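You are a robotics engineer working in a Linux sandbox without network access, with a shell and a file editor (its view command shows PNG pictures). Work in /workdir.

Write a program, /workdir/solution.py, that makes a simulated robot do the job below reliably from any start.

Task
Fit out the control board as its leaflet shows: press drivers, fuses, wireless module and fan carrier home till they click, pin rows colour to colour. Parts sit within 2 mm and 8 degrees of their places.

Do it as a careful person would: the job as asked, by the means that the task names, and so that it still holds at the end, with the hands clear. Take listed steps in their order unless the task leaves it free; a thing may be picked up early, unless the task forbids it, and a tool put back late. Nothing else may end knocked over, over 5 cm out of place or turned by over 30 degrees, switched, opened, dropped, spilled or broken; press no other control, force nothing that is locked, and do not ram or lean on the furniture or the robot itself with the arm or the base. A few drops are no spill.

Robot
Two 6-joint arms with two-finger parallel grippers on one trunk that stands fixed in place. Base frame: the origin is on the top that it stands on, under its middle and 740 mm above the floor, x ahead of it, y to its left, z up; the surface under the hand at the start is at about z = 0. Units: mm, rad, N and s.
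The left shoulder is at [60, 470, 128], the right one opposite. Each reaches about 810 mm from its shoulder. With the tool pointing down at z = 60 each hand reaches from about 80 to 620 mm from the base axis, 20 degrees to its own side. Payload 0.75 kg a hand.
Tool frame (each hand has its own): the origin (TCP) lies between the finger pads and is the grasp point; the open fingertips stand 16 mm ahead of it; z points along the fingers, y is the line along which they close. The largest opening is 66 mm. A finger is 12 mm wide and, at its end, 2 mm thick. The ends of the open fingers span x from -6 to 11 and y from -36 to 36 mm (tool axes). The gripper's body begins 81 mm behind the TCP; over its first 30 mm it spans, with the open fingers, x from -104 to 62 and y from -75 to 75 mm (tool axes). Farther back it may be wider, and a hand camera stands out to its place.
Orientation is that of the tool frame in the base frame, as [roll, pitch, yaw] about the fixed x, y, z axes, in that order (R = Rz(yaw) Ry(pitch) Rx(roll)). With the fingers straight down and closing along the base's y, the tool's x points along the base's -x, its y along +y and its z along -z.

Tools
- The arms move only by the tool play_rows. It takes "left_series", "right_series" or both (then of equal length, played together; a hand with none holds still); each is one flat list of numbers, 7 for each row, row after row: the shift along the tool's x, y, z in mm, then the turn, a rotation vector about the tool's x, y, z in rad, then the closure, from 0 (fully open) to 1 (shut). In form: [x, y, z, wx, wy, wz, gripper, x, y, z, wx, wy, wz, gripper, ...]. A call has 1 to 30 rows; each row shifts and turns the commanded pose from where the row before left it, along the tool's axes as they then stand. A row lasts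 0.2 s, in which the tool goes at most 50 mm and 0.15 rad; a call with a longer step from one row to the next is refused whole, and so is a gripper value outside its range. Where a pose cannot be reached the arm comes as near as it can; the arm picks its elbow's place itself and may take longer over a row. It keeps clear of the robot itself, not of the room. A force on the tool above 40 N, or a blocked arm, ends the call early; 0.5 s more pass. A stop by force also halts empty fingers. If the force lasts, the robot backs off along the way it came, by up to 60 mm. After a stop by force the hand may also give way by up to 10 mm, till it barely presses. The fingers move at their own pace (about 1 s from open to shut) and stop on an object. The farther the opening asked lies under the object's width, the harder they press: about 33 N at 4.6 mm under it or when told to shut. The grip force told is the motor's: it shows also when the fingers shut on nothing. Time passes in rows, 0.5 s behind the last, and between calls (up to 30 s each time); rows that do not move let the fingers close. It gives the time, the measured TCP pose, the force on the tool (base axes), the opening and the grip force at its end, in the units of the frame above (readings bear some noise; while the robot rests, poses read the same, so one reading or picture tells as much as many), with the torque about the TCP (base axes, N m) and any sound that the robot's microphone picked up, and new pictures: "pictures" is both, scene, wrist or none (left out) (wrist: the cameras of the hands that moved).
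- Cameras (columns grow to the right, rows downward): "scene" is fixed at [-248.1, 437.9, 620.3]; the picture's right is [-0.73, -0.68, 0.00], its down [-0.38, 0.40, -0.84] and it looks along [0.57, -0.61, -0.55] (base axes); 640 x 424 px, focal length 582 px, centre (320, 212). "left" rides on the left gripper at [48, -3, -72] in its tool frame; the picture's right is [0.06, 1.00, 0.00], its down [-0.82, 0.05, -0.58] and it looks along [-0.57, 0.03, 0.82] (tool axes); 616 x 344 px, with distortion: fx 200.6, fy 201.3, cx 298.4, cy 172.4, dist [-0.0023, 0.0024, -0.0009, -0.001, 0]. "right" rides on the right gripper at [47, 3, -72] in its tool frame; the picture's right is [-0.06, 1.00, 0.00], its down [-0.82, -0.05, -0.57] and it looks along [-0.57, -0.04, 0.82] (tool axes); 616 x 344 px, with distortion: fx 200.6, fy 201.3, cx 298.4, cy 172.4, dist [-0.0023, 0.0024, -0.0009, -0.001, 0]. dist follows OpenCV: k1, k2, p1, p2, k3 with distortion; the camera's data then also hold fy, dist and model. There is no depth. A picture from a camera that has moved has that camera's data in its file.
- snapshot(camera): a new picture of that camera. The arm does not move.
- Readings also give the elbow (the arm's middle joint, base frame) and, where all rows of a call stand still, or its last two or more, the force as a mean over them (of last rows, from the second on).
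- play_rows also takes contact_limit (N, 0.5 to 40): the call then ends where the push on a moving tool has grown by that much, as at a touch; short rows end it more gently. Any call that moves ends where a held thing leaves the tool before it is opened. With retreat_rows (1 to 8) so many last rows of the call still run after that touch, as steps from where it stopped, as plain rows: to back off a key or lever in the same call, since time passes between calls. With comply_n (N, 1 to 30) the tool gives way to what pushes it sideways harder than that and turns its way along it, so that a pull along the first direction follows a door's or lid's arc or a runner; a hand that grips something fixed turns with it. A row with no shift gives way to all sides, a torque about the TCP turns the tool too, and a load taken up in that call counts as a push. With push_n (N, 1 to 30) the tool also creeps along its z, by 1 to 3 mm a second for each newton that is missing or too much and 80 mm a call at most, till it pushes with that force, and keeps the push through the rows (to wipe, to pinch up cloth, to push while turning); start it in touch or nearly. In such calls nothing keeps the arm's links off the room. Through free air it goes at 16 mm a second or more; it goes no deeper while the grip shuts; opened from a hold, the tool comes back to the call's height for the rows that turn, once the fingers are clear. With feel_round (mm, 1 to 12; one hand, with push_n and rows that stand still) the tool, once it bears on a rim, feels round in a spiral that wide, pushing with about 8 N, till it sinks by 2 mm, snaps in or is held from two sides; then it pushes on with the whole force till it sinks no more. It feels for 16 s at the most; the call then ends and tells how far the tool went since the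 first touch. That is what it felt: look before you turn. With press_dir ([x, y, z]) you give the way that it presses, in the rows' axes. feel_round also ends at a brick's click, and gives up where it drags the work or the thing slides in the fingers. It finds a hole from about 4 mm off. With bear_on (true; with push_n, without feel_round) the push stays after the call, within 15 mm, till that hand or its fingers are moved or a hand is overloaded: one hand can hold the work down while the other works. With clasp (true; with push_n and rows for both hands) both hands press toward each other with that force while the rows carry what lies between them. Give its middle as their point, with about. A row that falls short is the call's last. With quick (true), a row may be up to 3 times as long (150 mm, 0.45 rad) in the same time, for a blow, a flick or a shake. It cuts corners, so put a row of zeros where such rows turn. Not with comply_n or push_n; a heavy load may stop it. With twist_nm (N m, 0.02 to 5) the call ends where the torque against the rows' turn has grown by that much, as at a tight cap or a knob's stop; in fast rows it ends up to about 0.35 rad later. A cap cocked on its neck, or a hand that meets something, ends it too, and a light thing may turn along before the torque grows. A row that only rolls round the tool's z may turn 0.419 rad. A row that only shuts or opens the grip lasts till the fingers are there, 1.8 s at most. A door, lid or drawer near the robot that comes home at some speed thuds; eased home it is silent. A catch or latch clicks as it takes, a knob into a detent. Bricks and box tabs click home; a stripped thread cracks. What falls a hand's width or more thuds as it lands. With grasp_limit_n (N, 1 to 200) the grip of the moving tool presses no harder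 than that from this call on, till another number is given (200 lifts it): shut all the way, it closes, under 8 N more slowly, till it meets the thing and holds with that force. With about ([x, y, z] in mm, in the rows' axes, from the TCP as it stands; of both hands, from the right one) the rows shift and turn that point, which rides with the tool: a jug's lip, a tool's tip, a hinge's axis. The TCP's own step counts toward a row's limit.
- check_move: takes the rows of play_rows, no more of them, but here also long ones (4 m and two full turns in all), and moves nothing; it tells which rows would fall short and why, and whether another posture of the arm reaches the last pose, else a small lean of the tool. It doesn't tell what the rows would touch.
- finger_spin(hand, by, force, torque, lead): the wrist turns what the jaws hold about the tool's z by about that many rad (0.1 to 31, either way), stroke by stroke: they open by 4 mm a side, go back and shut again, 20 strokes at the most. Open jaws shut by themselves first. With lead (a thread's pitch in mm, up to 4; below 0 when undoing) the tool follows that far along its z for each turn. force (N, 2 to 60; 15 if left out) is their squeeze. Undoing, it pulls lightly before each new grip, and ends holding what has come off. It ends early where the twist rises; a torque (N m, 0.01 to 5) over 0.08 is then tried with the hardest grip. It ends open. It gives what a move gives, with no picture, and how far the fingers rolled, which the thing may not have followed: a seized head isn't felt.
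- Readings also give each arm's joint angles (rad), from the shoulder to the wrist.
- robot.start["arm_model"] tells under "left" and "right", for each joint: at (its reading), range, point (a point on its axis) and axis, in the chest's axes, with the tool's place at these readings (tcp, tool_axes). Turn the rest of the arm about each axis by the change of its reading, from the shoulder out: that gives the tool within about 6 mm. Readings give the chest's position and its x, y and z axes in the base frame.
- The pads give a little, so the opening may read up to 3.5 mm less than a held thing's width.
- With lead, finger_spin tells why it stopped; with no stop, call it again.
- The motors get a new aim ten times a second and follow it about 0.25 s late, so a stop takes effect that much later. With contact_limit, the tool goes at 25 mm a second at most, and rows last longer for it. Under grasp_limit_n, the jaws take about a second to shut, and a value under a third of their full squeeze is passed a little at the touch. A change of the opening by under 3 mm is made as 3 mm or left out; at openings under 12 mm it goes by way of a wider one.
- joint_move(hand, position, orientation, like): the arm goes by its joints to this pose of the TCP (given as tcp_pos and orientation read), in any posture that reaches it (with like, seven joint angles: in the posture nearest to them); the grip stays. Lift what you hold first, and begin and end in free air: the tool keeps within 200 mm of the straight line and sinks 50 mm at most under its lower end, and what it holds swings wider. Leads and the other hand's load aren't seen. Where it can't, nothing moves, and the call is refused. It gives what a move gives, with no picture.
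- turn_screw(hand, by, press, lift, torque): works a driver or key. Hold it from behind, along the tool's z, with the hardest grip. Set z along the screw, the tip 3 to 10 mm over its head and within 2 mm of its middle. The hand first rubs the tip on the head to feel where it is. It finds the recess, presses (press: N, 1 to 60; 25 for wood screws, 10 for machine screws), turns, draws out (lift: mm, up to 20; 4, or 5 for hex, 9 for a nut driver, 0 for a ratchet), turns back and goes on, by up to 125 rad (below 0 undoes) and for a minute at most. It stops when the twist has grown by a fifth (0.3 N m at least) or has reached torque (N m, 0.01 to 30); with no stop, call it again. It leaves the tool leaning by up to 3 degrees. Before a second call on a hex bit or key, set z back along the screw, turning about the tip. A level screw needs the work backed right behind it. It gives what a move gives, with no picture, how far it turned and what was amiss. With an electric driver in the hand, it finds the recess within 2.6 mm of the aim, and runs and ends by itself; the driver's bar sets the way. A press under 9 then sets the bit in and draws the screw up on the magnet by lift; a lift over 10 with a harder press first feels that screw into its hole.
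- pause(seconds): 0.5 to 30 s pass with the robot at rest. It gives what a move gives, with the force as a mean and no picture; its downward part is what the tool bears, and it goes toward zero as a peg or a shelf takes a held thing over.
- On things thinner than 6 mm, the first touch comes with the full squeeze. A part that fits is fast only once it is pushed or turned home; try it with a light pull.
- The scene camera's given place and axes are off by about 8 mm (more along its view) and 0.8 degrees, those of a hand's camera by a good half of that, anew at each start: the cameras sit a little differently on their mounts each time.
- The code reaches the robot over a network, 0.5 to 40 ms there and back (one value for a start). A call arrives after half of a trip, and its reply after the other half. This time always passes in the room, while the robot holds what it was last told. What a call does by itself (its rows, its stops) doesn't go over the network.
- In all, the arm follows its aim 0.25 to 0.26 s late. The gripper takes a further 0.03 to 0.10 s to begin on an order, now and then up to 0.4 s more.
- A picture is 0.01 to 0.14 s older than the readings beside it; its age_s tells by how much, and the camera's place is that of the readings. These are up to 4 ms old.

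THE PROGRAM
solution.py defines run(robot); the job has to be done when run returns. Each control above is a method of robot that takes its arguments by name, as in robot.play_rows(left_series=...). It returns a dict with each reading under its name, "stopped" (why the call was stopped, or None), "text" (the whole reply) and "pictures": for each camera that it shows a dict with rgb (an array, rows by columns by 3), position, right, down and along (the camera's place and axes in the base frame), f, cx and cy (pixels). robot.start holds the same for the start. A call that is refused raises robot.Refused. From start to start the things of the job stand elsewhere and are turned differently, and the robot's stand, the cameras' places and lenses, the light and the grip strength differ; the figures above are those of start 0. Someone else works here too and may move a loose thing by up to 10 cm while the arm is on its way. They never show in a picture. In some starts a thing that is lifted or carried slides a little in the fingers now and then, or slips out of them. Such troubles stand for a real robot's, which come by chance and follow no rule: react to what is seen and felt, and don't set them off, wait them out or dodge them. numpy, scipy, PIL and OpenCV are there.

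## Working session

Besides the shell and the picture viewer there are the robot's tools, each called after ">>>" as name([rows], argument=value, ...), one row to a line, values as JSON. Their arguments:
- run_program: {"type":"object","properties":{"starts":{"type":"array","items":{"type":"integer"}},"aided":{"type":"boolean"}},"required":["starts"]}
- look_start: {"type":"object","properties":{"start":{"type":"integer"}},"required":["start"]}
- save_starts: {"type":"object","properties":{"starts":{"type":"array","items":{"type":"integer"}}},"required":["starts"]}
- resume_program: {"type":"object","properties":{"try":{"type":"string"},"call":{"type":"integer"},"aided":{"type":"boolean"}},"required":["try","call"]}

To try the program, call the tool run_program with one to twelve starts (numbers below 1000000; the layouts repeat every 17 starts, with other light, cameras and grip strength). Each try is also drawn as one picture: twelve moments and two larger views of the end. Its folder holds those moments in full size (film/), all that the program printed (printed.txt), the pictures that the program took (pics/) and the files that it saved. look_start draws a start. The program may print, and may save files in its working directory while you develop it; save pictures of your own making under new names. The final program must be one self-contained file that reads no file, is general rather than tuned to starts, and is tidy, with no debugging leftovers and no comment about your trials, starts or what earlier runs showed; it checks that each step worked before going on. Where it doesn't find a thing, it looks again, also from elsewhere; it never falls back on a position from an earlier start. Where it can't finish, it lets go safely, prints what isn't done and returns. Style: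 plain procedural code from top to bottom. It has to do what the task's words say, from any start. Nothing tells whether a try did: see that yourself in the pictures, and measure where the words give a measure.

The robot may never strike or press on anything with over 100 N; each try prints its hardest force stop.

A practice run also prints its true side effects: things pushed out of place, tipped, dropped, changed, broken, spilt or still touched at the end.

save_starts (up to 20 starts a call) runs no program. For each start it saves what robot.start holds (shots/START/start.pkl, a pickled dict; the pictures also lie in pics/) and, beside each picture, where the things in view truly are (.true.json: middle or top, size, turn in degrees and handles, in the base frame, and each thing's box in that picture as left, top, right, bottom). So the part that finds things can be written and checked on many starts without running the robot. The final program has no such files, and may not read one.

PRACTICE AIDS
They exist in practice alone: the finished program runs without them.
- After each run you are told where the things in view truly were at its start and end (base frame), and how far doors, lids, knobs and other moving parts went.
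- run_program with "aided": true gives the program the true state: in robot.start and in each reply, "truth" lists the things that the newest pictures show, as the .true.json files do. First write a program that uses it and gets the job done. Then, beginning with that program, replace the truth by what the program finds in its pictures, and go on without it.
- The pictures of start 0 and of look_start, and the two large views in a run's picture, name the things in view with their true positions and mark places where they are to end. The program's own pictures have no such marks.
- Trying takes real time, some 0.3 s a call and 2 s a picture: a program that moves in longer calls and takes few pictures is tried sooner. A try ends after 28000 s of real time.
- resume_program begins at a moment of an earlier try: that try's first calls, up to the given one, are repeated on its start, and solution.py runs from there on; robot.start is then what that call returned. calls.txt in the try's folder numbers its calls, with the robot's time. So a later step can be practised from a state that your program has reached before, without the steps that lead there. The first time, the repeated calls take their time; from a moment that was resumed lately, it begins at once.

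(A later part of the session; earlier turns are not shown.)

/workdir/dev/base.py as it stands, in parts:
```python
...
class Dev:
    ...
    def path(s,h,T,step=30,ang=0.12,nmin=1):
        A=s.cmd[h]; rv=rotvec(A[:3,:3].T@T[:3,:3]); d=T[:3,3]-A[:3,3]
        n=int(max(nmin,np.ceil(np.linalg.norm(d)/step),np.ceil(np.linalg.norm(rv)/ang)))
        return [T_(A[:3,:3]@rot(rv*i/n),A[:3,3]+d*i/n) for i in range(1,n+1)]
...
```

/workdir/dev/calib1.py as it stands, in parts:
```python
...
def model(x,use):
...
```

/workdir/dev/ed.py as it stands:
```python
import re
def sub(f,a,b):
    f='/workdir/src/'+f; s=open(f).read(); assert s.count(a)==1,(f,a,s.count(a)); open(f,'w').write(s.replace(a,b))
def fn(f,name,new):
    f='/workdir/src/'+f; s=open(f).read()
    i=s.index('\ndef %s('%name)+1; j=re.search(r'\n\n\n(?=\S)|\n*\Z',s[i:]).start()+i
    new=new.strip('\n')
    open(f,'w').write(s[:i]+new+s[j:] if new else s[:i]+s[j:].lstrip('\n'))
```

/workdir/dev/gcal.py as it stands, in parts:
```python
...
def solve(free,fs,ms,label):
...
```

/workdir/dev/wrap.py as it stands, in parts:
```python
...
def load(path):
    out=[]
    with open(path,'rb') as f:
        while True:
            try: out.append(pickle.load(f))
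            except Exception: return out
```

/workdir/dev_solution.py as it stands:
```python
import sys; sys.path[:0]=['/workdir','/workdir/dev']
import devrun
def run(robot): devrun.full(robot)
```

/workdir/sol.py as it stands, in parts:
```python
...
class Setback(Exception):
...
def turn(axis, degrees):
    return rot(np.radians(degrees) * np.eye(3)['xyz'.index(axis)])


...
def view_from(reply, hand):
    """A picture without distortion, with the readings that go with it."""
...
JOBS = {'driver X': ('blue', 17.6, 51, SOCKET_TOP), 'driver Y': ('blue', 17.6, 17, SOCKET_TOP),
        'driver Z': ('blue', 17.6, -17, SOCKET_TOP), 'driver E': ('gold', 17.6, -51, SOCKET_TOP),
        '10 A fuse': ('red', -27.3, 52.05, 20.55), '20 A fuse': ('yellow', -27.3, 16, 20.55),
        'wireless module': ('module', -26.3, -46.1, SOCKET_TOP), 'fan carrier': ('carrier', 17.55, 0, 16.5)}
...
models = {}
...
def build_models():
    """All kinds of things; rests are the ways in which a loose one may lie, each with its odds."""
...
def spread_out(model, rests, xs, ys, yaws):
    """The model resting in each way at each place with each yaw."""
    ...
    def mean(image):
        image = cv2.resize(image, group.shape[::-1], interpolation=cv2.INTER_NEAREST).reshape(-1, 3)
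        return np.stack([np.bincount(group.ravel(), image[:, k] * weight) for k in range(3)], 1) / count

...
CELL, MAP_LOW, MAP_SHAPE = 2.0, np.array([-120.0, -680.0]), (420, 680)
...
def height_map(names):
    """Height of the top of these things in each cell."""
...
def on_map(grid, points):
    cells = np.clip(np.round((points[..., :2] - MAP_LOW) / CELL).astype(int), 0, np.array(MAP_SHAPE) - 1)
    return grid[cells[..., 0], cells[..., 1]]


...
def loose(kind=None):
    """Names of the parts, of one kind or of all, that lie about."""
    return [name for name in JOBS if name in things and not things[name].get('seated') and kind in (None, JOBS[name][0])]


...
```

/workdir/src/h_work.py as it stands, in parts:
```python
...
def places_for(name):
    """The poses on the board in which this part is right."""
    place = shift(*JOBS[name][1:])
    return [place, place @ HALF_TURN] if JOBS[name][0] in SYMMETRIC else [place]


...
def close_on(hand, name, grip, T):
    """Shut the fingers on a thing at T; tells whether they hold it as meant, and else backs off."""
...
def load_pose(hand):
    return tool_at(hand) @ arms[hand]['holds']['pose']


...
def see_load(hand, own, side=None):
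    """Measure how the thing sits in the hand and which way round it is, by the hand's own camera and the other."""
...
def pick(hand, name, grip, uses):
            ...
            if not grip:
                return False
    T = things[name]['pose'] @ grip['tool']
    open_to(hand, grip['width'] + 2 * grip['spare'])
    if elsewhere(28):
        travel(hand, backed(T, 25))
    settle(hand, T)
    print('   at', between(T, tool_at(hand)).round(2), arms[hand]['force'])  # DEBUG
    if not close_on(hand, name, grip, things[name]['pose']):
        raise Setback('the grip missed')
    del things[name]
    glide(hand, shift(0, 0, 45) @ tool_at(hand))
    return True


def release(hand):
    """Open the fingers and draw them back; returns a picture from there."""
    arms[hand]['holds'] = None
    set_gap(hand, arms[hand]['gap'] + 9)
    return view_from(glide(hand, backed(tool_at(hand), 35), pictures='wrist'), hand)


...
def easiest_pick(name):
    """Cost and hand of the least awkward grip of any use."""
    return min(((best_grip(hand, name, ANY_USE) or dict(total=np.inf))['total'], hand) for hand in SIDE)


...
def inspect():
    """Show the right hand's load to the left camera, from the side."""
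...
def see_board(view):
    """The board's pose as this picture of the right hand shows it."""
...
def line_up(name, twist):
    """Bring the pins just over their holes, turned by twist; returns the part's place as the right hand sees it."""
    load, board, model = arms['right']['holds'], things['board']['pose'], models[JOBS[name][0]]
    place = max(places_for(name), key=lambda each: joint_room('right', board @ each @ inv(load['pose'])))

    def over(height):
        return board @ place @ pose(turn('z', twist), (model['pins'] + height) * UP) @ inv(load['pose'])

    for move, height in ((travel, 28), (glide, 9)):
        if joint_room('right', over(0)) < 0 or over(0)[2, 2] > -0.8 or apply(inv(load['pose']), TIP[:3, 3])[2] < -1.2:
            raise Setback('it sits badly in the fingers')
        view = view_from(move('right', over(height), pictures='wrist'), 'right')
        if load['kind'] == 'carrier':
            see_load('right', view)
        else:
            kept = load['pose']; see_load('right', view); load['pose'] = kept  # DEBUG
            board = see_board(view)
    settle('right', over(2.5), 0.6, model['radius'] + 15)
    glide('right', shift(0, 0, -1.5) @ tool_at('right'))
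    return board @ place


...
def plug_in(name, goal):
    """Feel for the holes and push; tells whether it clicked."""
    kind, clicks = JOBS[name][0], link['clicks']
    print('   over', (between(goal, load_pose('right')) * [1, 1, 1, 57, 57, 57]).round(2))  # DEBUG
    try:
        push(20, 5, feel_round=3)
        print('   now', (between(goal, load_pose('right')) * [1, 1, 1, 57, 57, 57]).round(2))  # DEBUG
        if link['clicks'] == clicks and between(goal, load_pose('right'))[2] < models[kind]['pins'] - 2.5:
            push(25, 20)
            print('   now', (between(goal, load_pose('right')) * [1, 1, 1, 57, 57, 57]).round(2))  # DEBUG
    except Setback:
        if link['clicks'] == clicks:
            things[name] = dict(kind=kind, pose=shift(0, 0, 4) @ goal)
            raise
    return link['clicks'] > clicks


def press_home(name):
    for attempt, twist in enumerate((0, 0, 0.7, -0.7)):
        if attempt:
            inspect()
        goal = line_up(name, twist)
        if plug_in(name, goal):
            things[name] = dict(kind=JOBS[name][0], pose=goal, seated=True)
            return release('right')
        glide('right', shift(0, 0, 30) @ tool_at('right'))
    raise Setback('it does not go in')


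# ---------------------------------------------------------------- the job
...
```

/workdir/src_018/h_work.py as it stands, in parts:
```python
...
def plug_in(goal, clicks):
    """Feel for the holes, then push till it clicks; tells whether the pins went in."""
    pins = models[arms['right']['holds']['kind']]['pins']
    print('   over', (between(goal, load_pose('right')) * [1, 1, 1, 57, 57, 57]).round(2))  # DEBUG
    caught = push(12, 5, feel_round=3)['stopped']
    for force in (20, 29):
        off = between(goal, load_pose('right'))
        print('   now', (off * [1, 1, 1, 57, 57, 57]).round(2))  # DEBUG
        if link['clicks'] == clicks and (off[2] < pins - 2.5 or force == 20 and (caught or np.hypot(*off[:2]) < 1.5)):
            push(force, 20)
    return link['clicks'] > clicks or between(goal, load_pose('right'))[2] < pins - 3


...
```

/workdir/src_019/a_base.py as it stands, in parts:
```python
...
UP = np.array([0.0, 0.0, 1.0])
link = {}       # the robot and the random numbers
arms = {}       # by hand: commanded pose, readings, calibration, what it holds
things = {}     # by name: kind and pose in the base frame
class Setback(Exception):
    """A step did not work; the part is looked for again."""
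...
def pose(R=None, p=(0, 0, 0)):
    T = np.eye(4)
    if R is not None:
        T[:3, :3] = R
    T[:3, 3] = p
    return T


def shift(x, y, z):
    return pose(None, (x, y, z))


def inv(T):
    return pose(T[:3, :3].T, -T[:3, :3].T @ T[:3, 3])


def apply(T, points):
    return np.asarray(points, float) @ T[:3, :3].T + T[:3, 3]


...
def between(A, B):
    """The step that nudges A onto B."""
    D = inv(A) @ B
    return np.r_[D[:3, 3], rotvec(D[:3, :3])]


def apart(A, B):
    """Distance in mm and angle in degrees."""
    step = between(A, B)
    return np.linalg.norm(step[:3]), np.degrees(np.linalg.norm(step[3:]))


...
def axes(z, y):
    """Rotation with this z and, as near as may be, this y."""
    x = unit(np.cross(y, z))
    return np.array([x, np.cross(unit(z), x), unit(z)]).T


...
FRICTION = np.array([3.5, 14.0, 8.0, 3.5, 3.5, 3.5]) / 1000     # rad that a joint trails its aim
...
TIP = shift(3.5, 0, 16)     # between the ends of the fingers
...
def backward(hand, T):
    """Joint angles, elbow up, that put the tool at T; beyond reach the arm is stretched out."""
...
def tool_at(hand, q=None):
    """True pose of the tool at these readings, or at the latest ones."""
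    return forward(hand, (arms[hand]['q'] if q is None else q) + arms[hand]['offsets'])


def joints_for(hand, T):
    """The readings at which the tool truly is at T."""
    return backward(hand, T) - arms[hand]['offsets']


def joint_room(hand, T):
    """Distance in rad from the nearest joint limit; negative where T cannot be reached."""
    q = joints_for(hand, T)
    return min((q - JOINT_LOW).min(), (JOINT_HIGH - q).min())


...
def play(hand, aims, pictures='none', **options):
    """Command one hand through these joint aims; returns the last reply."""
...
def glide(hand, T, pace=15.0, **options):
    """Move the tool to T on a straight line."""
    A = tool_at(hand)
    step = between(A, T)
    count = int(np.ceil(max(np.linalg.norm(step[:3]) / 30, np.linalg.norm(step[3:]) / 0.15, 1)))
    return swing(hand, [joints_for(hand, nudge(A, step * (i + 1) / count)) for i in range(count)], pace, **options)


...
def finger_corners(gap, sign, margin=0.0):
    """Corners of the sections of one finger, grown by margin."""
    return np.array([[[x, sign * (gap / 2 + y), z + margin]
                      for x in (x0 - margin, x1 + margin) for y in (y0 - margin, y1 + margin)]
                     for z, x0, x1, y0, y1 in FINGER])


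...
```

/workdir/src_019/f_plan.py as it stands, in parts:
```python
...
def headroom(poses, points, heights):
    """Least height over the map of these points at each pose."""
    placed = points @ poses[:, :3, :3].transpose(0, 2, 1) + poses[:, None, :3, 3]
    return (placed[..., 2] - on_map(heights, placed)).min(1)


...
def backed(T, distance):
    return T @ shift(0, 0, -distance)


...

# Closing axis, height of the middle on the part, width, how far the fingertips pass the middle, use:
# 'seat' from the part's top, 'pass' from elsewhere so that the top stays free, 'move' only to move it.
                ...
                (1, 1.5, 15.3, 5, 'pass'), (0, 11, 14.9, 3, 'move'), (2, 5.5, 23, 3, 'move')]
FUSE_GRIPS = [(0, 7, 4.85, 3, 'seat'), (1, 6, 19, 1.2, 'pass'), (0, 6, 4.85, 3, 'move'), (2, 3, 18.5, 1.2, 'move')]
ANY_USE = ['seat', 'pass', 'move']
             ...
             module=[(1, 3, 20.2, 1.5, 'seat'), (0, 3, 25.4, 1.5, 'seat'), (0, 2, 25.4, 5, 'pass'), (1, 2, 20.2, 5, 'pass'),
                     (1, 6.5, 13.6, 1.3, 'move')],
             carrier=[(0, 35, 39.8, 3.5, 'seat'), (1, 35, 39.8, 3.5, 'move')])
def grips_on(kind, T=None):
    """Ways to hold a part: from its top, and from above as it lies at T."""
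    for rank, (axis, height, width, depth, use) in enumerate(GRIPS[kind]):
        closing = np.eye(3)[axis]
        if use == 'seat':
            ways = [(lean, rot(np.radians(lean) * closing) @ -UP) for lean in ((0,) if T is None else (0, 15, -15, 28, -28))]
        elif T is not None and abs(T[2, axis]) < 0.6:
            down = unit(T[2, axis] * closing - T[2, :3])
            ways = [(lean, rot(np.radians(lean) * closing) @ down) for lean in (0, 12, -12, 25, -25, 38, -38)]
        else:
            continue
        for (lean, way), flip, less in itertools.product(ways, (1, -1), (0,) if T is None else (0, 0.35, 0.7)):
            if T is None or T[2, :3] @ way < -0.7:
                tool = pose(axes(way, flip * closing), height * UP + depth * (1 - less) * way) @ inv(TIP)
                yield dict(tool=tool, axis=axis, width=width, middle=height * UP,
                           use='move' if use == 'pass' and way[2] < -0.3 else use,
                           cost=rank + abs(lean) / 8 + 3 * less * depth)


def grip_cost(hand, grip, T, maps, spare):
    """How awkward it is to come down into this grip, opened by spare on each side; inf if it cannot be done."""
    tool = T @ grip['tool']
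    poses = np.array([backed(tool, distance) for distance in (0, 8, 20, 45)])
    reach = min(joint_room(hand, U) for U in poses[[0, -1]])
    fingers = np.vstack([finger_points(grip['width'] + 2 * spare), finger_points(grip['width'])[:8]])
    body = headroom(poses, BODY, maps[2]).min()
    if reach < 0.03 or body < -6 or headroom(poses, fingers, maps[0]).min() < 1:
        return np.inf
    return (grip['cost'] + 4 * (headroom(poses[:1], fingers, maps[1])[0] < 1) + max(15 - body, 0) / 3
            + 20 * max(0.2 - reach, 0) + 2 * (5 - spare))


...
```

```bash
cd /workdir && cat > dev/t38.py <<'E'
import pickle,glob,sys,numpy as np
np.set_printoptions(precision=2,suppress=True,linewidth=170)
al={}
for d in sorted(glob.glob(f'/workdir/runs/{sys.argv[1]}_start*')):
    O=pickle.load(open(d+'/out.pkl','rb'))
    for name in sorted({o[0] for o in O}):
        rows=[]
        for n,tr in O[3:]:
            if n!=name: continue
            k=np.nonzero(tr[:,2]<0)[0]; k=k[0] if len(k) else len(tr)-1
            if k and tr[k,2]<0: a=tr[k-1,2]/(tr[k-1,2]-tr[k,2]); e=tr[k-1]*(1-a)+tr[k]*a
            else: e=tr[k]
            rows.append(np.r_[tr[0,:3],e[:2],np.hypot(*e[3:5]),e[5]])
        R=np.array(rows); al.setdefault(name,[]).append(R)
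        print(d[-8:],name,'end mean',R[:,:3].mean(0),'sd',R[:,:3].std(0),'touch mean',R[:,3:5].mean(0),'rms',np.sqrt((R[:,3:]**2).mean(0)),'max',abs(R[:,3:5]).max(0))
for n,R in al.items():
    R=np.vstack(R); r=np.hypot(R[:,3],R[:,4]); print(n,'touch r median %.2f 90%% %.2f max %.2f'%(np.median(r),np.percentile(r,90),r.max()),'zmin',R[:,2].min())
E
python dev/t38.py 023
```

```text
3_start0 A end mean [-0.31 -0.12  1.16] sd [1.03 0.83 1.06] touch mean [-0.33 -0.07] rms [1.08 0.73 0.36 0.13] max [3.58 1.84]
3_start0 B end mean [0.13 0.23 0.8 ] sd [0.36 0.41 0.54] touch mean [0.13 0.14] rms [0.35 0.42 0.24 0.19] max [0.75 1.03]
3_start0 C end mean [ 0.15 -0.01  0.47] sd [0.41 0.23 0.75] touch mean [ 0.19 -0.03] rms [0.56 0.39 0.3  0.13] max [1.72 1.06]
_start10 A end mean [0.01 0.07 1.31] sd [0.66 0.61 0.8 ] touch mean [0.02 0.21] rms [0.61 0.78 0.37 0.13] max [1.29 1.73]
_start10 B end mean [-0.18  0.1   0.97] sd [0.46 0.5  0.66] touch mean [-0.07  0.17] rms [0.45 0.54 0.27 0.15] max [0.93 0.93]
_start10 C end mean [-0.1  -0.07  0.37] sd [0.32 0.62 1.15] touch mean [-0.07 -0.03] rms [0.38 0.63 0.23 0.14] max [1.16 1.8 ]
_start12 A end mean [0.3  0.2  1.83] sd [0.66 1.01 1.22] touch mean [0.5  0.46] rms [0.84 1.21 0.45 0.17] max [2.18 2.62]
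_start12 B end mean [ 0.08 -0.11  0.83] sd [0.61 0.46 0.92] touch mean [0.13 0.08] rms [0.63 0.66 0.32 0.1 ] max [1.55 1.51]
_start12 C end mean [-0.11 -0.11  0.89] sd [0.52 0.36 1.46] touch mean [-0.09 -0.12] rms [0.53 0.34 0.31 0.15] max [1.36 0.98]
3_start8 A end mean [-0.09  0.21  0.98] sd [0.98 1.07 1.25] touch mean [-0.08  0.23] rms [0.97 1.01 0.44 0.16] max [2.89 2.19]
3_start8 B end mean [-0.19 -0.03  0.62] sd [0.47 0.56 0.66] touch mean [-0.17  0.1 ] rms [0.53 0.56 0.34 0.11] max [1.2  0.94]
3_start8 C end mean [0.   0.02 0.79] sd [0.57 0.48 1.32] touch mean [-0.    0.02] rms [0.64 0.5  0.34 0.15] max [1.45 1.24]
A touch r median 0.93 90% 2.00 max 3.59 zmin -1.5172796353944022
B touch r median 0.57 90% 1.10 max 1.55 zmin -1.410324727601207
C touch r median 0.49 90% 1.23 max 1.83 zmin -1.999896742832476
```

```bash
cd /workdir/dev && python - <<'P'
from ed import *
fn('a_base.py','settle','''
def amends(hand, T, joints, lever):
    """The change of these joints that brings the fingertips nearest to T, and how much that is in mm.

    Errors of angle count as they would at the end of this lever."""
    def miss(q):
        return between(tool_at(hand, q) @ TIP, T @ TIP) * [1, 1, 1, lever, lever, lever]

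    q = arms[hand]['q']
    rates = np.array([miss(q) - miss(q + 1e-4 * each) for each in np.diag(joints)]).T / 1e-4
    way = np.linalg.solve(rates.T @ rates + 10 ** 2 * np.eye(6), rates.T @ miss(q))
    return way, np.linalg.norm(rates @ way)


def inch(hand, way, joints):
    """A small step; for these joints it also takes up most of the play that friction leaves."""
    q, aim = arms[hand]['q'], backward(hand, arms[hand]['aim'])
    slack = np.clip(FRICTION - (aim - q) * np.sign(way), 0, 2 * FRICTION) * joints
    play(hand, [aim + way + 0.6 * slack * np.clip(way / 0.002, -1, 1)])


def settle(hand, T, within=0.8):
    """Glide to T and make up for what is left without the shoulder's lift, which sticks the most."""
    joints, stopped = [1, 0, 1, 1, 1, 1], glide(hand, T, 8)['stopped']
    for _ in range(4):
        way, length = amends(hand, T, joints, 30)
        if length < within or stopped or arms[hand]['force'] @ T[:3, 2] < -20:
            return
        inch(hand, 0.8 * way * min(3 / length, 1), joints)


def sink(hand, T, lever):
    """Come down to just over T in steps that never reverse shoulder and elbow; the other joints keep it in line."""
    joints = [1, 0, 0, 1, 1, 1]
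    glide(hand, shift(0, 0, 6) @ T, 8)
    for _ in range(7):
        height = (tool_at(hand) @ TIP - T @ TIP)[2, 3]
        if height < 1.5:
            return
        fall = joints_for(hand, shift(0, 0, -min(1.5, height - 0.8)) @ tool_at(hand)) - arms[hand]['q']
        inch(hand, fall + 0.8 * amends(hand, shift(0, 0, height) @ T, joints, lever)[0], joints)
''')
sub('h_work.py','''    settle('right', over(2.5), 0.6, model['radius'] + 15)
    glide('right', shift(0, 0, -1.5) @ tool_at('right'))
''','''    sink('right', over(0), model['radius'] + 15)
''')
sub('h_work.py','''        if joint_room('right', over(0)) < 0 or over(0)[2, 2] > -0.8 or apply(inv(load['pose']), TIP[:3, 3])[2] < -1.2:
''','''        tips = apply(inv(load['pose']), finger_corners(0, 1)[0])[:, 2].min()
        if joint_room('right', over(0)) < 0 or over(0)[2, 2] > -0.8 or tips < -0.9:
''')
sub('h_work.py','''        if link['clicks'] == clicks and between(goal, load_pose('right'))[2] < models[kind]['pins'] - 2.5:
''','''        off = between(goal, load_pose('right'))
        if link['clicks'] == clicks and off[2] < models[kind]['pins'] - 2.5 and np.hypot(*off[:2]) < 2.2:
''')
sub('h_work.py','''    if not close_on(hand, name, grip, things[name]['pose']):
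''','''    if apart(tool_at(hand), T)[0] > 5.5:
        glide(hand, backed(tool_at(hand), 45))
        raise Setback('the fingers meet something')
    if not close_on(hand, name, grip, things[name]['pose']):
''')
sub('f_plan.py','''                tool = pose(axes(way, flip * closing), height * UP + depth * (1 - less) * way) @ inv(TIP)
''','''                reach = depth * (1 - less) - 5 * np.tan(np.radians(abs(lean)))
                tool = pose(axes(way, flip * closing), height * UP + reach * way) @ inv(TIP)
''')
sub('f_plan.py',"how far the fingertips pass the middle, use:","how far the fingertips' leading corners pass the middle, use:")
sub('f_plan.py',"(1, 6, 19, 1.2, 'pass'), (0, 6, 4.85, 3, 'move'), (2, 3, 18.5, 1.2, 'move')","(1, 6, 19, 2, 'pass'), (0, 6, 4.85, 3, 'move'), (2, 3, 18.5, 2, 'move')")
sub('f_plan.py',"headroom(poses, fingers, maps[0]).min() < 1:","headroom(poses, fingers, maps[0]).min() < 0.2:")
sub('f_plan.py',"4 * (headroom(poses[:1], fingers, maps[1])[0] < 1)","4 * (headroom(poses[:1], fingers, maps[1])[0] < 0.2)")
P
sh ../mk.sh; cat > t39.py <<'E'
from common import *
# Monte Carlo: which resting places cannot be gripped
run,st=sys.argv[1:3]; build_models()
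a,t,c,n=pickle.load(open(f'/workdir/runs/{run}/state_{st}.pkl','rb')); arms.update(a); things.update(t); link.update(clutter=c,random=np.random.default_rng(0))
for k in loose():
    if k!='fan carrier': things.pop(k)
rng=np.random.default_rng(int(sys.argv[3])); h=np.maximum(height_map(list(things)),link['clutter'])
im=cv2.resize(cv2.applyColorMap(np.clip(h*2,0,255).astype(np.uint8),cv2.COLORMAP_BONE),None,fx=2,fy=2,interpolation=cv2.INTER_NEAREST)
t0=time.time(); res=[]
while time.time()-t0<float(sys.argv[4]):
    name=rng.choice(['10 A fuse','driver X','wireless module']); m=models[JOBS[name][0]]; old=things.pop(name,None)
    x,y=rng.uniform(60,560),rng.uniform(-400,330); R=m['rests'][rng.integers(2) if 'fuse' in name else rng.integers(4)]
    T=spread_out(m,[R],[x],[y],[rng.uniform(0,360)])[0]; pts=apply(T,m['points']); under=on_map(h,pts)
    if under.max()<45 and not (under.max()>0 and np.percentile(under,30)<under.max()-2):
        T=shift(0,0,under.max())@T; things[name]=dict(kind=JOBS[name][0],pose=T); cost=easiest_pick(name)[0]; things.pop(name)
        p=((np.array([x,y])-MAP_LOW)/CELL*2).astype(int); res.append(cost)
        cv2.circle(im,(int(p[1]),int(p[0])),2 if cost<np.inf else 5,(0,160,0) if cost<np.inf else {'1':(0,0,255),'d':(255,160,0),'w':(0,255,255)}[name[0]],-1)
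    if old: things[name]=old
print(len(res),np.isinf(res).sum()); cv2.imwrite(sys.argv[5],im[::-1,::-1][110:720,280:1150])
E
(python t39.py 020_start5 224 0 200 /tmp/a.png & python t39.py 021_start15 113 1 200 /tmp/b.png; wait); python -c "
import cv2,numpy as np; cv2.imwrite('/workdir/v/a.png',np.hstack([cv2.imread('/tmp/a.png'),cv2.imread('/tmp/b.png')]))"
```

```text
2478 68
2291 117
```

View /workdir/v/a.png

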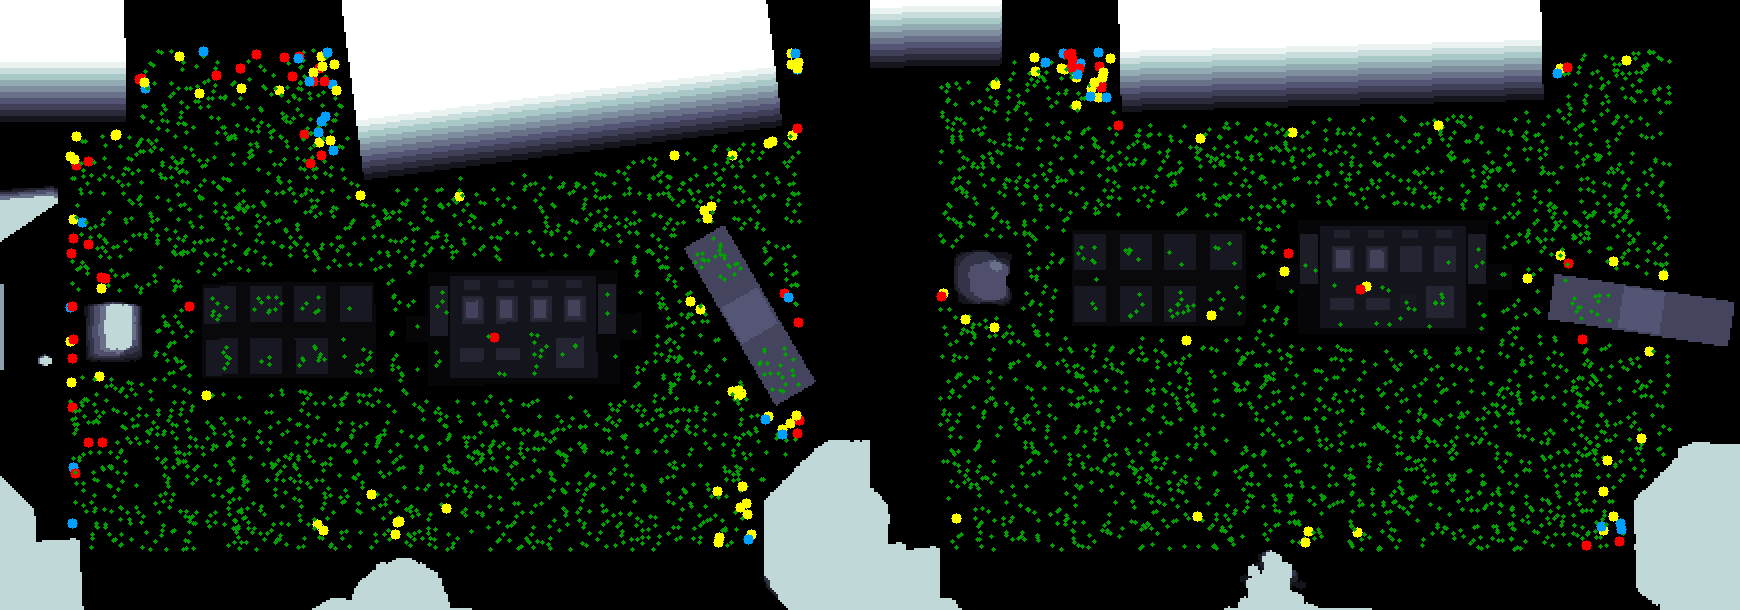

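```bash
cd /workdir && cat > dev/t40.py <<'P'
import sys,re,glob,os,numpy as np
np.set_printoptions(precision=2,suppress=True,linewidth=170)
rows=[]
for d in sorted(sum([glob.glob(f'/workdir/runs/{r}_start*') for r in sys.argv[1:]],[])):
    f=d+'/dev.txt'; f=f if os.path.exists(f) else d+'/printed.txt'
    L=open(f).read().split('\n'); name=''
    for i,l in enumerate(L):
        if l.startswith('=='): name=l[3:].split(' call')[0]
        if l.startswith('   over') and 'carrier' not in name:
            v=[np.array(' '.join(re.findall(r'\[([^\]]*)\]',L[i-k])).split(),float) for k in (4,2)]
            ok=any('snap' in b for b in L[i:i+8]); rows.append(v)
            if max(abs(v[0][[0,2]]).max(),abs(v[1][[0,2]]).max())>1.3 or max(abs(v[0][4]),abs(v[1][4]))>4 or not ok: print(d.split('/')[-1][4:],name,v[0][[0,2,4]],v[1][[0,2,4]],'ok' if ok else 'FAIL')
R=np.array(rows); print(len(R),R.mean(0),R.std(0))
P
python dev/t40.py 019 020 021
```

```text
start0 driver Y 0 [-0.1 -0.4 -4.3] [ 0.  -0.9 -2.3] ok
start14 driver Y 0 [ 1.8  0.2 -0.8] [2.  1.3 0.2] ok
start3 driver E 0 [ 0.  -0.2 -4.4] [ 0.3  1.8 -4.1] ok
start6 driver X 0 [ 0.  -1.6 -1.3] [ 0.  -0.6 -0.9] ok
start7 driver X 0 [ 0.1 -1.4 -1.6] [ 0.3 -0.5 -1.9] ok
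start1 20 A fuse 0 [ 0.2 -1.1 -4.1] [-0.2 -1.6  1.8] ok
start2 driver Z 0 [ 0.8  1.1 -1. ] [ 0.9  1.4 -0.9] ok
start2 wireless module 0 [0.  0.6 0.7] [-0.1  0.4 -0.1] FAIL
start2 wireless module 0 [-0.1  0.5  0.2] [-0.2  0.6 -0.1] FAIL
start5 driver Z 0 [3.6 2.8 0.6] [3.7 2.3 0.1] FAIL
start8 wireless module 0 [ 0.1 -0.3  1. ] [ 0.2 -0.2  1.1] FAIL
start8 wireless module 0 [-0.2 -0.4 -0.8] [-0.  -0.4 -0.2] FAIL
start9 driver X 0 [-0.2 -2.3 -1. ] [ 0.3 -0.6 -0.7] ok
start9 driver Y 0 [-0.2 -1.5  0. ] [ 0.3 -0.3 -0.2] ok
start10 driver E 0 [ 0.1 -0.1 -0.7] [-0.  -0.2 -1.9] FAIL
start10 driver E 0 [ 0.  -0.8 -2.3] [ 0.2 -0.  -4.6] ok
start11 driver X 0 [-0.3  0.9 -3.4] [ 2.   1.1 -1.3] ok
start12 wireless module 0 [ 0.2 -0.4  0.9] [ 0.2 -0.3  0.7] FAIL
start12 wireless module 0 [ 0.1 -1.  -0.1] [ 0.1 -0.8 -0.1] FAIL
start12 wireless module 1 [ 0.3 -0.2  1. ] [ 1.  -0.8  2.8] FAIL
start12 wireless module 1 [ 0.1 -0.9 -0.3] [ 0.1 -0.8 -0.3] FAIL
start12 wireless module 2 [ 0.3 -0.4  0.7] [ 0.5 -0.6  1.3] FAIL
start12 wireless module 2 [ 0.2 -0.7  0.4] [ 0.2 -0.6  0.3] FAIL
start12 wireless module 2 [ 0.1 -0.7 -0. ] [ 0.2 -0.6 -0. ] FAIL
129 [[ 0.09  0.04 -0.24 -0.08 -0.32  0.04]
 [ 0.16  0.04 -0.25 -0.14 -0.12  0.16]] [[0.44 0.27 0.64 0.47 1.5  0.84]
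 [0.49 0.24 0.63 0.39 1.34 0.67]]
```

```bash
cd /workdir/dev && python - <<'P'
from ed import *
fn('h_work.py','line_up','''
def has_slid(view):
    """Whether the right hand's own camera sees its load elsewhere than it was measured."""
    load = arms['right']['holds']
    measured, middle = load['pose'], shift(*models[load['kind']]['middle'])
    see_load('right', view)
    seen, load['pose'] = load['pose'], measured
    return (np.array(apart(measured @ middle, seen @ middle)) > [2.2, 6]).any()


def line_up(name, twist, wary):
    """Bring the pins just over their holes, turned by twist; returns the part's place as the right hand sees it.

    If wary, it returns None where the part has slid in the fingers on the way."""
    load, board, model = arms['right']['holds'], things['board']['pose'], models[JOBS[name][0]]
    place = max(places_for(name), key=lambda each: joint_room('right', board @ each @ inv(load['pose'])))

    def over(height):
        return board @ place @ pose(turn('z', twist), (model['pins'] + height) * UP) @ inv(load['pose'])

    for move, height in ((travel, 28), (glide, 10)):
        tips = apply(inv(load['pose']), finger_corners(0, 1)[0])[:, 2].min()
        if joint_room('right', over(0)) < 0 or over(0)[2, 2] > -0.8 or tips < -0.9:
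            raise Setback('it sits badly in the fingers')
        view = view_from(move('right', over(height), pictures='wrist'), 'right')
        if load['kind'] == 'carrier':
            see_load('right', view)
        elif wary and has_slid(view):
            print('   SLID')  # DEBUG
            return None
        else:
            board = see_board(view)
    sink('right', over(0), model['radius'] + 15)
    return board @ place
''')
fn('h_work.py','press_home','''
def press_home(name):
    for attempt, twist in enumerate((0, 0, 0, 0.7, -0.7)):
        if attempt:
            inspect()
        goal = line_up(name, twist, wary=attempt % 2 == 0)
        if goal is not None and plug_in(name, goal):
            things[name] = dict(kind=JOBS[name][0], pose=goal, seated=True)
            return release('right')
        glide('right', shift(0, 0, 30) @ tool_at('right'))
    raise Setback('it does not go in')
''')
sub('f_plan.py',"(1, 6.5, 13.6, 1.3, 'move')]","(1, 6.5, 13.6, 1.3, 'move'), (2, 1.2, 14.4, 3, 'move')]")
P
cd /workdir; sh mk.sh; cp dev_solution.py solution.py; python -c "import sol"
```

```text
(no output)
```

>>> run_program(starts=[22,29,26,32,25,19], aided=true)

```text
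start 22: the program ran to its end; ended at 1493 s after 615 calls; force stops 3, the hardest at 41 N; side effects: none; picture: runs/024_start22/film.png
truly, at the start (base frame, mm): blue motor driver middle [350.0, -179.0, 7.0], turned -157.0 degrees; blue motor driver middle [173.0, 37.0, 7.0], turned -46.0 degrees; blue motor driver middle [234.0, -213.0, 11.0], turned 134.0 degrees; gold motor driver middle [350.0, -24.0, 7.0], turned 121.0 degrees; red fuse middle [397.0, -123.0, 3.0], turned -89.0 degrees; yellow fuse middle [154.0, -166.0, 3.0], turned 91.0 degrees; wireless module middle [392.0, 210.0, 7.0], turned -77.0 degrees; fan carrier middle [290.0, -353.0, 24.0], turned 30.0 degrees; board leaflet middle [546.0, -166.0, 133.0], turned -84.0 degrees; spare gear middle [281.0, 284.0, 25.0], turned -90.0 degrees; cover nut middle [281.0, 428.0, 97.0], turned -90.0 degrees
truly, at the end (base frame, mm): blue motor driver middle [299.0, -76.0, 25.0], turned -90.0 degrees; blue motor driver middle [300.0, -110.0, 27.0], turned -89.0 degrees; blue motor driver middle [309.0, -204.0, 21.0], turned -78.0 degrees; gold motor driver middle [299.0, -177.0, 26.0], turned -92.0 degrees; red fuse middle [254.0, -74.0, 23.0], turned 90.0 degrees; yellow fuse middle [254.0, -110.0, 23.0], turned 90.0 degrees; wireless module middle [255.0, -173.0, 22.0], turned -90.0 degrees; fan carrier middle [291.0, -125.0, 45.0], turned 87.0 degrees; cover nut middle [281.0, 428.0, 97.0], turned -90.0 degrees; extruder cover middle [281.0, 474.0, 85.0], turned -90.0 degrees; spare gear middle [281.0, 284.0, 25.0], turned -90.0 degrees; stripped gear middle [281.0, 463.0, 68.0], turned -84.0 degrees; board leaflet middle [546.0, -166.0, 133.0], turned -84.0 degrees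; extruder leaflet middle [585.0, 474.0, 133.0], turned -90.0 degrees

start 29: the program ran to its end; ended at 641 s after 300 calls; force stops 0; side effects: none; picture: runs/024_start29/film.png
truly, at the start (base frame, mm): blue motor driver middle [471.0, -138.0, 7.0], turned 65.0 degrees; blue motor driver middle [451.0, 172.0, 7.0], turned -91.0 degrees; blue motor driver middle [378.0, -46.0, 7.0], turned 168.0 degrees; gold motor driver middle [264.0, 34.0, 7.0], turned 134.0 degrees; red fuse middle [224.0, 93.0, 3.0], turned -46.0 degrees; yellow fuse middle [499.0, 107.0, 3.0], turned -137.0 degrees; wireless module middle [434.0, -227.0, 7.0], turned 77.0 degrees; fan carrier middle [202.0, -187.0, 24.0], turned -60.0 degrees; spare gear middle [331.0, 234.0, 25.0], turned -90.0 degrees; board leaflet middle [615.0, -245.0, 133.0], turned -87.0 degrees; cover nut middle [331.0, 378.0, 97.0], turned -90.0 degrees; stripped gear middle [331.0, 413.0, 68.0], turned -84.0 degrees; extruder cover middle [331.0, 424.0, 85.0], turned -90.0 degrees
truly, at the end (base frame, mm): red fuse middle [304.0, -124.0, 23.0], turned 90.0 degrees; yellow fuse middle [304.0, -160.0, 23.0], turned 90.0 degrees; wireless module middle [305.0, -223.0, 21.0], turned -90.0 degrees; fan carrier middle [349.0, -176.0, 32.0], turned 90.0 degrees; cover nut middle [331.0, 378.0, 97.0], turned -90.0 degrees; extruder cover middle [331.0, 424.0, 85.0], turned -90.0 degrees; stripped gear middle [331.0, 413.0, 68.0], turned -84.0 degrees; spare gear middle [331.0, 234.0, 25.0], turned -90.0 degrees; board leaflet middle [615.0, -245.0, 133.0], turned -87.0 degrees

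start 26: the program ran to its end; ended at 610 s after 266 calls; force stops 0; side effects: none; picture: runs/024_start26/film.png
truly, at the start (base frame, mm): blue motor driver middle [421.0, 214.0, 7.0], turned 64.0 degrees; blue motor driver middle [191.0, -95.0, 7.0], turned 8.0 degrees; blue motor driver middle [162.0, 20.0, 7.0], turned 158.0 degrees; gold motor driver middle [293.0, 17.0, 10.0], turned -127.0 degrees; red fuse middle [116.0, 74.0, 3.0], turned 73.0 degrees; yellow fuse middle [217.0, 25.0, 3.0], turned -131.0 degrees; wireless module middle [474.0, 88.0, 7.0], turned 94.0 degrees; fan carrier middle [221.0, -325.0, 24.0], turned -36.0 degrees; board leaflet middle [545.0, -203.0, 133.0], turned -97.0 degrees; spare gear middle [331.0, 284.0, 25.0], turned -90.0 degrees; cover nut middle [331.0, 429.0, 97.0], turned -90.0 degrees; extruder cover middle [331.0, 474.0, 85.0], turned -90.0 degrees; stripped gear middle [331.0, 463.0, 68.0], turned -84.0 degrees; cover nut middle [331.0, 519.0, 97.0], turned -90.0 degrees
truly, at the end (base frame, mm): red fuse middle [304.0, -75.0, 23.0], turned 90.0 degrees; yellow fuse middle [304.0, -110.0, 23.0], turned 90.0 degrees; wireless module middle [305.0, -172.0, 21.0], turned -90.0 degrees; fan carrier middle [349.0, -126.0, 32.0], turned 90.0 degrees; cover nut middle [331.0, 429.0, 97.0], turned -90.0 degrees; extruder cover middle [331.0, 474.0, 85.0], turned -90.0 degrees; spare gear middle [331.0, 284.0, 25.0], turned -90.0 degrees; stripped gear middle [331.0, 463.0, 68.0], turned -84.0 degrees; board leaflet middle [545.0, -203.0, 133.0], turned -97.0 degrees

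start 32: the program ran to its end; ended at 625 s after 279 calls; force stops 0; side effects: none; picture: runs/024_start32/film.png
truly, at the start (base frame, mm): blue motor driver middle [325.0, 212.0, 7.0], turned -155.0 degrees; blue motor driver middle [155.0, 74.0, 7.0], turned -69.0 degrees; blue motor driver middle [241.0, -211.0, 7.0], turned -163.0 degrees; gold motor driver middle [425.0, 5.0, 7.0], turned -113.0 degrees; red fuse middle [426.0, 139.0, 3.0], turned 119.0 degrees; yellow fuse middle [243.0, 151.0, 3.0], turned -150.0 degrees; wireless module middle [418.0, -170.0, 7.0], turned -43.0 degrees; fan carrier middle [296.0, -374.0, 24.0], turned -99.0 degrees; spare gear middle [331.0, 284.0, 25.0], turned -90.0 degrees; cover nut middle [331.0, 429.0, 97.0], turned -90.0 degrees; board leaflet middle [598.0, -66.0, 133.0], turned -89.0 degrees; extruder cover middle [331.0, 474.0, 85.0], turned -90.0 degrees; stripped gear middle [331.0, 463.0, 68.0], turned -84.0 degrees; cover nut middle [331.0, 519.0, 97.0], turned -90.0 degrees
truly, at the end (base frame, mm): blue motor driver middle [349.0, -75.0, 26.0], turned -91.0 degrees; red fuse middle [304.0, -74.0, 23.0], turned 90.0 degrees; yellow fuse middle [304.0, -110.0, 23.0], turned 90.0 degrees; wireless module middle [305.0, -172.0, 21.0], turned -90.0 degrees; fan carrier middle [348.0, -126.0, 33.0], turned -90.0 degrees; cover nut middle [331.0, 429.0, 97.0], turned -90.0 degrees; extruder cover middle [331.0, 474.0, 85.0], turned -90.0 degrees; spare gear middle [331.0, 284.0, 25.0], turned -90.0 degrees

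start 25: the program ran to its end; ended at 603 s after 253 calls; force stops 0; side effects: none; picture: runs/024_start25/film.png
truly, at the start (base frame, mm): blue motor driver middle [312.0, 40.0, 11.0], turned -56.0 degrees; blue motor driver middle [175.0, 244.0, 7.0], turned 86.0 degrees; blue motor driver middle [310.0, -17.0, 8.0], turned -179.0 degrees; gold motor driver middle [425.0, 66.0, 7.0], turned -135.0 degrees; red fuse middle [164.0, -58.0, 3.0], turned -139.0 degrees; yellow fuse middle [396.0, -93.0, 5.0], turned 2.0 degrees; wireless module middle [202.0, -102.0, 7.0], turned -11.0 degrees; fan carrier middle [388.0, -323.0, 24.0], turned -167.0 degrees; spare gear middle [331.0, 284.0, 25.0], turned -90.0 degrees; board leaflet middle [635.0, -106.0, 133.0], turned -90.0 degrees; cover nut middle [331.0, 428.0, 97.0], turned -90.0 degrees; stripped gear middle [331.0, 463.0, 68.0], turned -84.0 degrees; extruder cover middle [331.0, 474.0, 85.0], turned -90.0 degrees; cover nut middle [331.0, 518.0, 97.0], turned -90.0 degrees
truly, at the end (base frame, mm): blue motor driver middle [349.0, -76.0, 25.0], turned -90.0 degrees; blue motor driver middle [349.0, -109.0, 25.0], turned -90.0 degrees; red fuse middle [304.0, -74.0, 23.0], turned 90.0 degrees; yellow fuse middle [304.0, -110.0, 23.0], turned 90.0 degrees; wireless module middle [305.0, -173.0, 21.0], turned -90.0 degrees; fan carrier middle [349.0, -126.0, 32.0], turned -90.0 degrees; cover nut middle [331.0, 428.0, 97.0], turned -90.0 degrees; extruder cover middle [331.0, 474.0, 85.0], turned -90.0 degrees; stripped gear middle [331.0, 463.0, 68.0], turned -84.0 degrees; spare gear middle [331.0, 284.0, 25.0], turned -90.0 degrees; cover nut middle [331.0, 518.0, 97.0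], turned -90.0 degrees

start 19: the program ran to its end; ended at 1142 s after 473 calls; force stops 0; side effects: none; picture: runs/024_start19/film.png
truly, at the start (base frame, mm): blue motor driver middle [190.0, 152.0, 7.0], turned 27.0 degrees; blue motor driver middle [252.0, -21.0, 7.0], turned 129.0 degrees; blue motor driver middle [438.0, 158.0, 7.0], turned -90.0 degrees; gold motor driver middle [438.0, -160.0, 7.0], turned 92.0 degrees; red fuse middle [464.0, -89.0, 3.0], turned -102.0 degrees; yellow fuse middle [200.0, -76.0, 3.0], turned -41.0 degrees; wireless module middle [430.0, 102.0, 7.0], turned 123.0 degrees; fan carrier middle [386.0, -299.0, 24.0], turned -124.0 degrees; spare gear middle [331.0, 284.0, 25.0], turned -90.0 degrees; cover nut middle [331.0, 428.0, 97.0], turned -90.0 degrees; extruder cover middle [331.0, 474.0, 85.0], turned -90.0 degrees; stripped gear middle [331.0, 463.0, 68.0], turned -84.0 degrees; board leaflet middle [615.0, -104.0, 133.0], turned -94.0 degrees; extruder leaflet middle [635.0, 474.0, 133.0], turned -90.0 degrees
truly, at the end (base frame, mm): blue motor driver middle [349.0, -75.0, 26.0], turned -91.0 degrees; red fuse middle [304.0, -75.0, 23.0], turned 90.0 degrees; yellow fuse middle [304.0, -110.0, 23.0], turned 90.0 degrees; wireless module middle [305.0, -172.0, 21.0], turned -90.0 degrees; fan carrier middle [349.0, -126.0, 32.0], turned -90.0 degrees; spare gear middle [331.0, 284.0, 25.0], turned -90.0 degrees
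```

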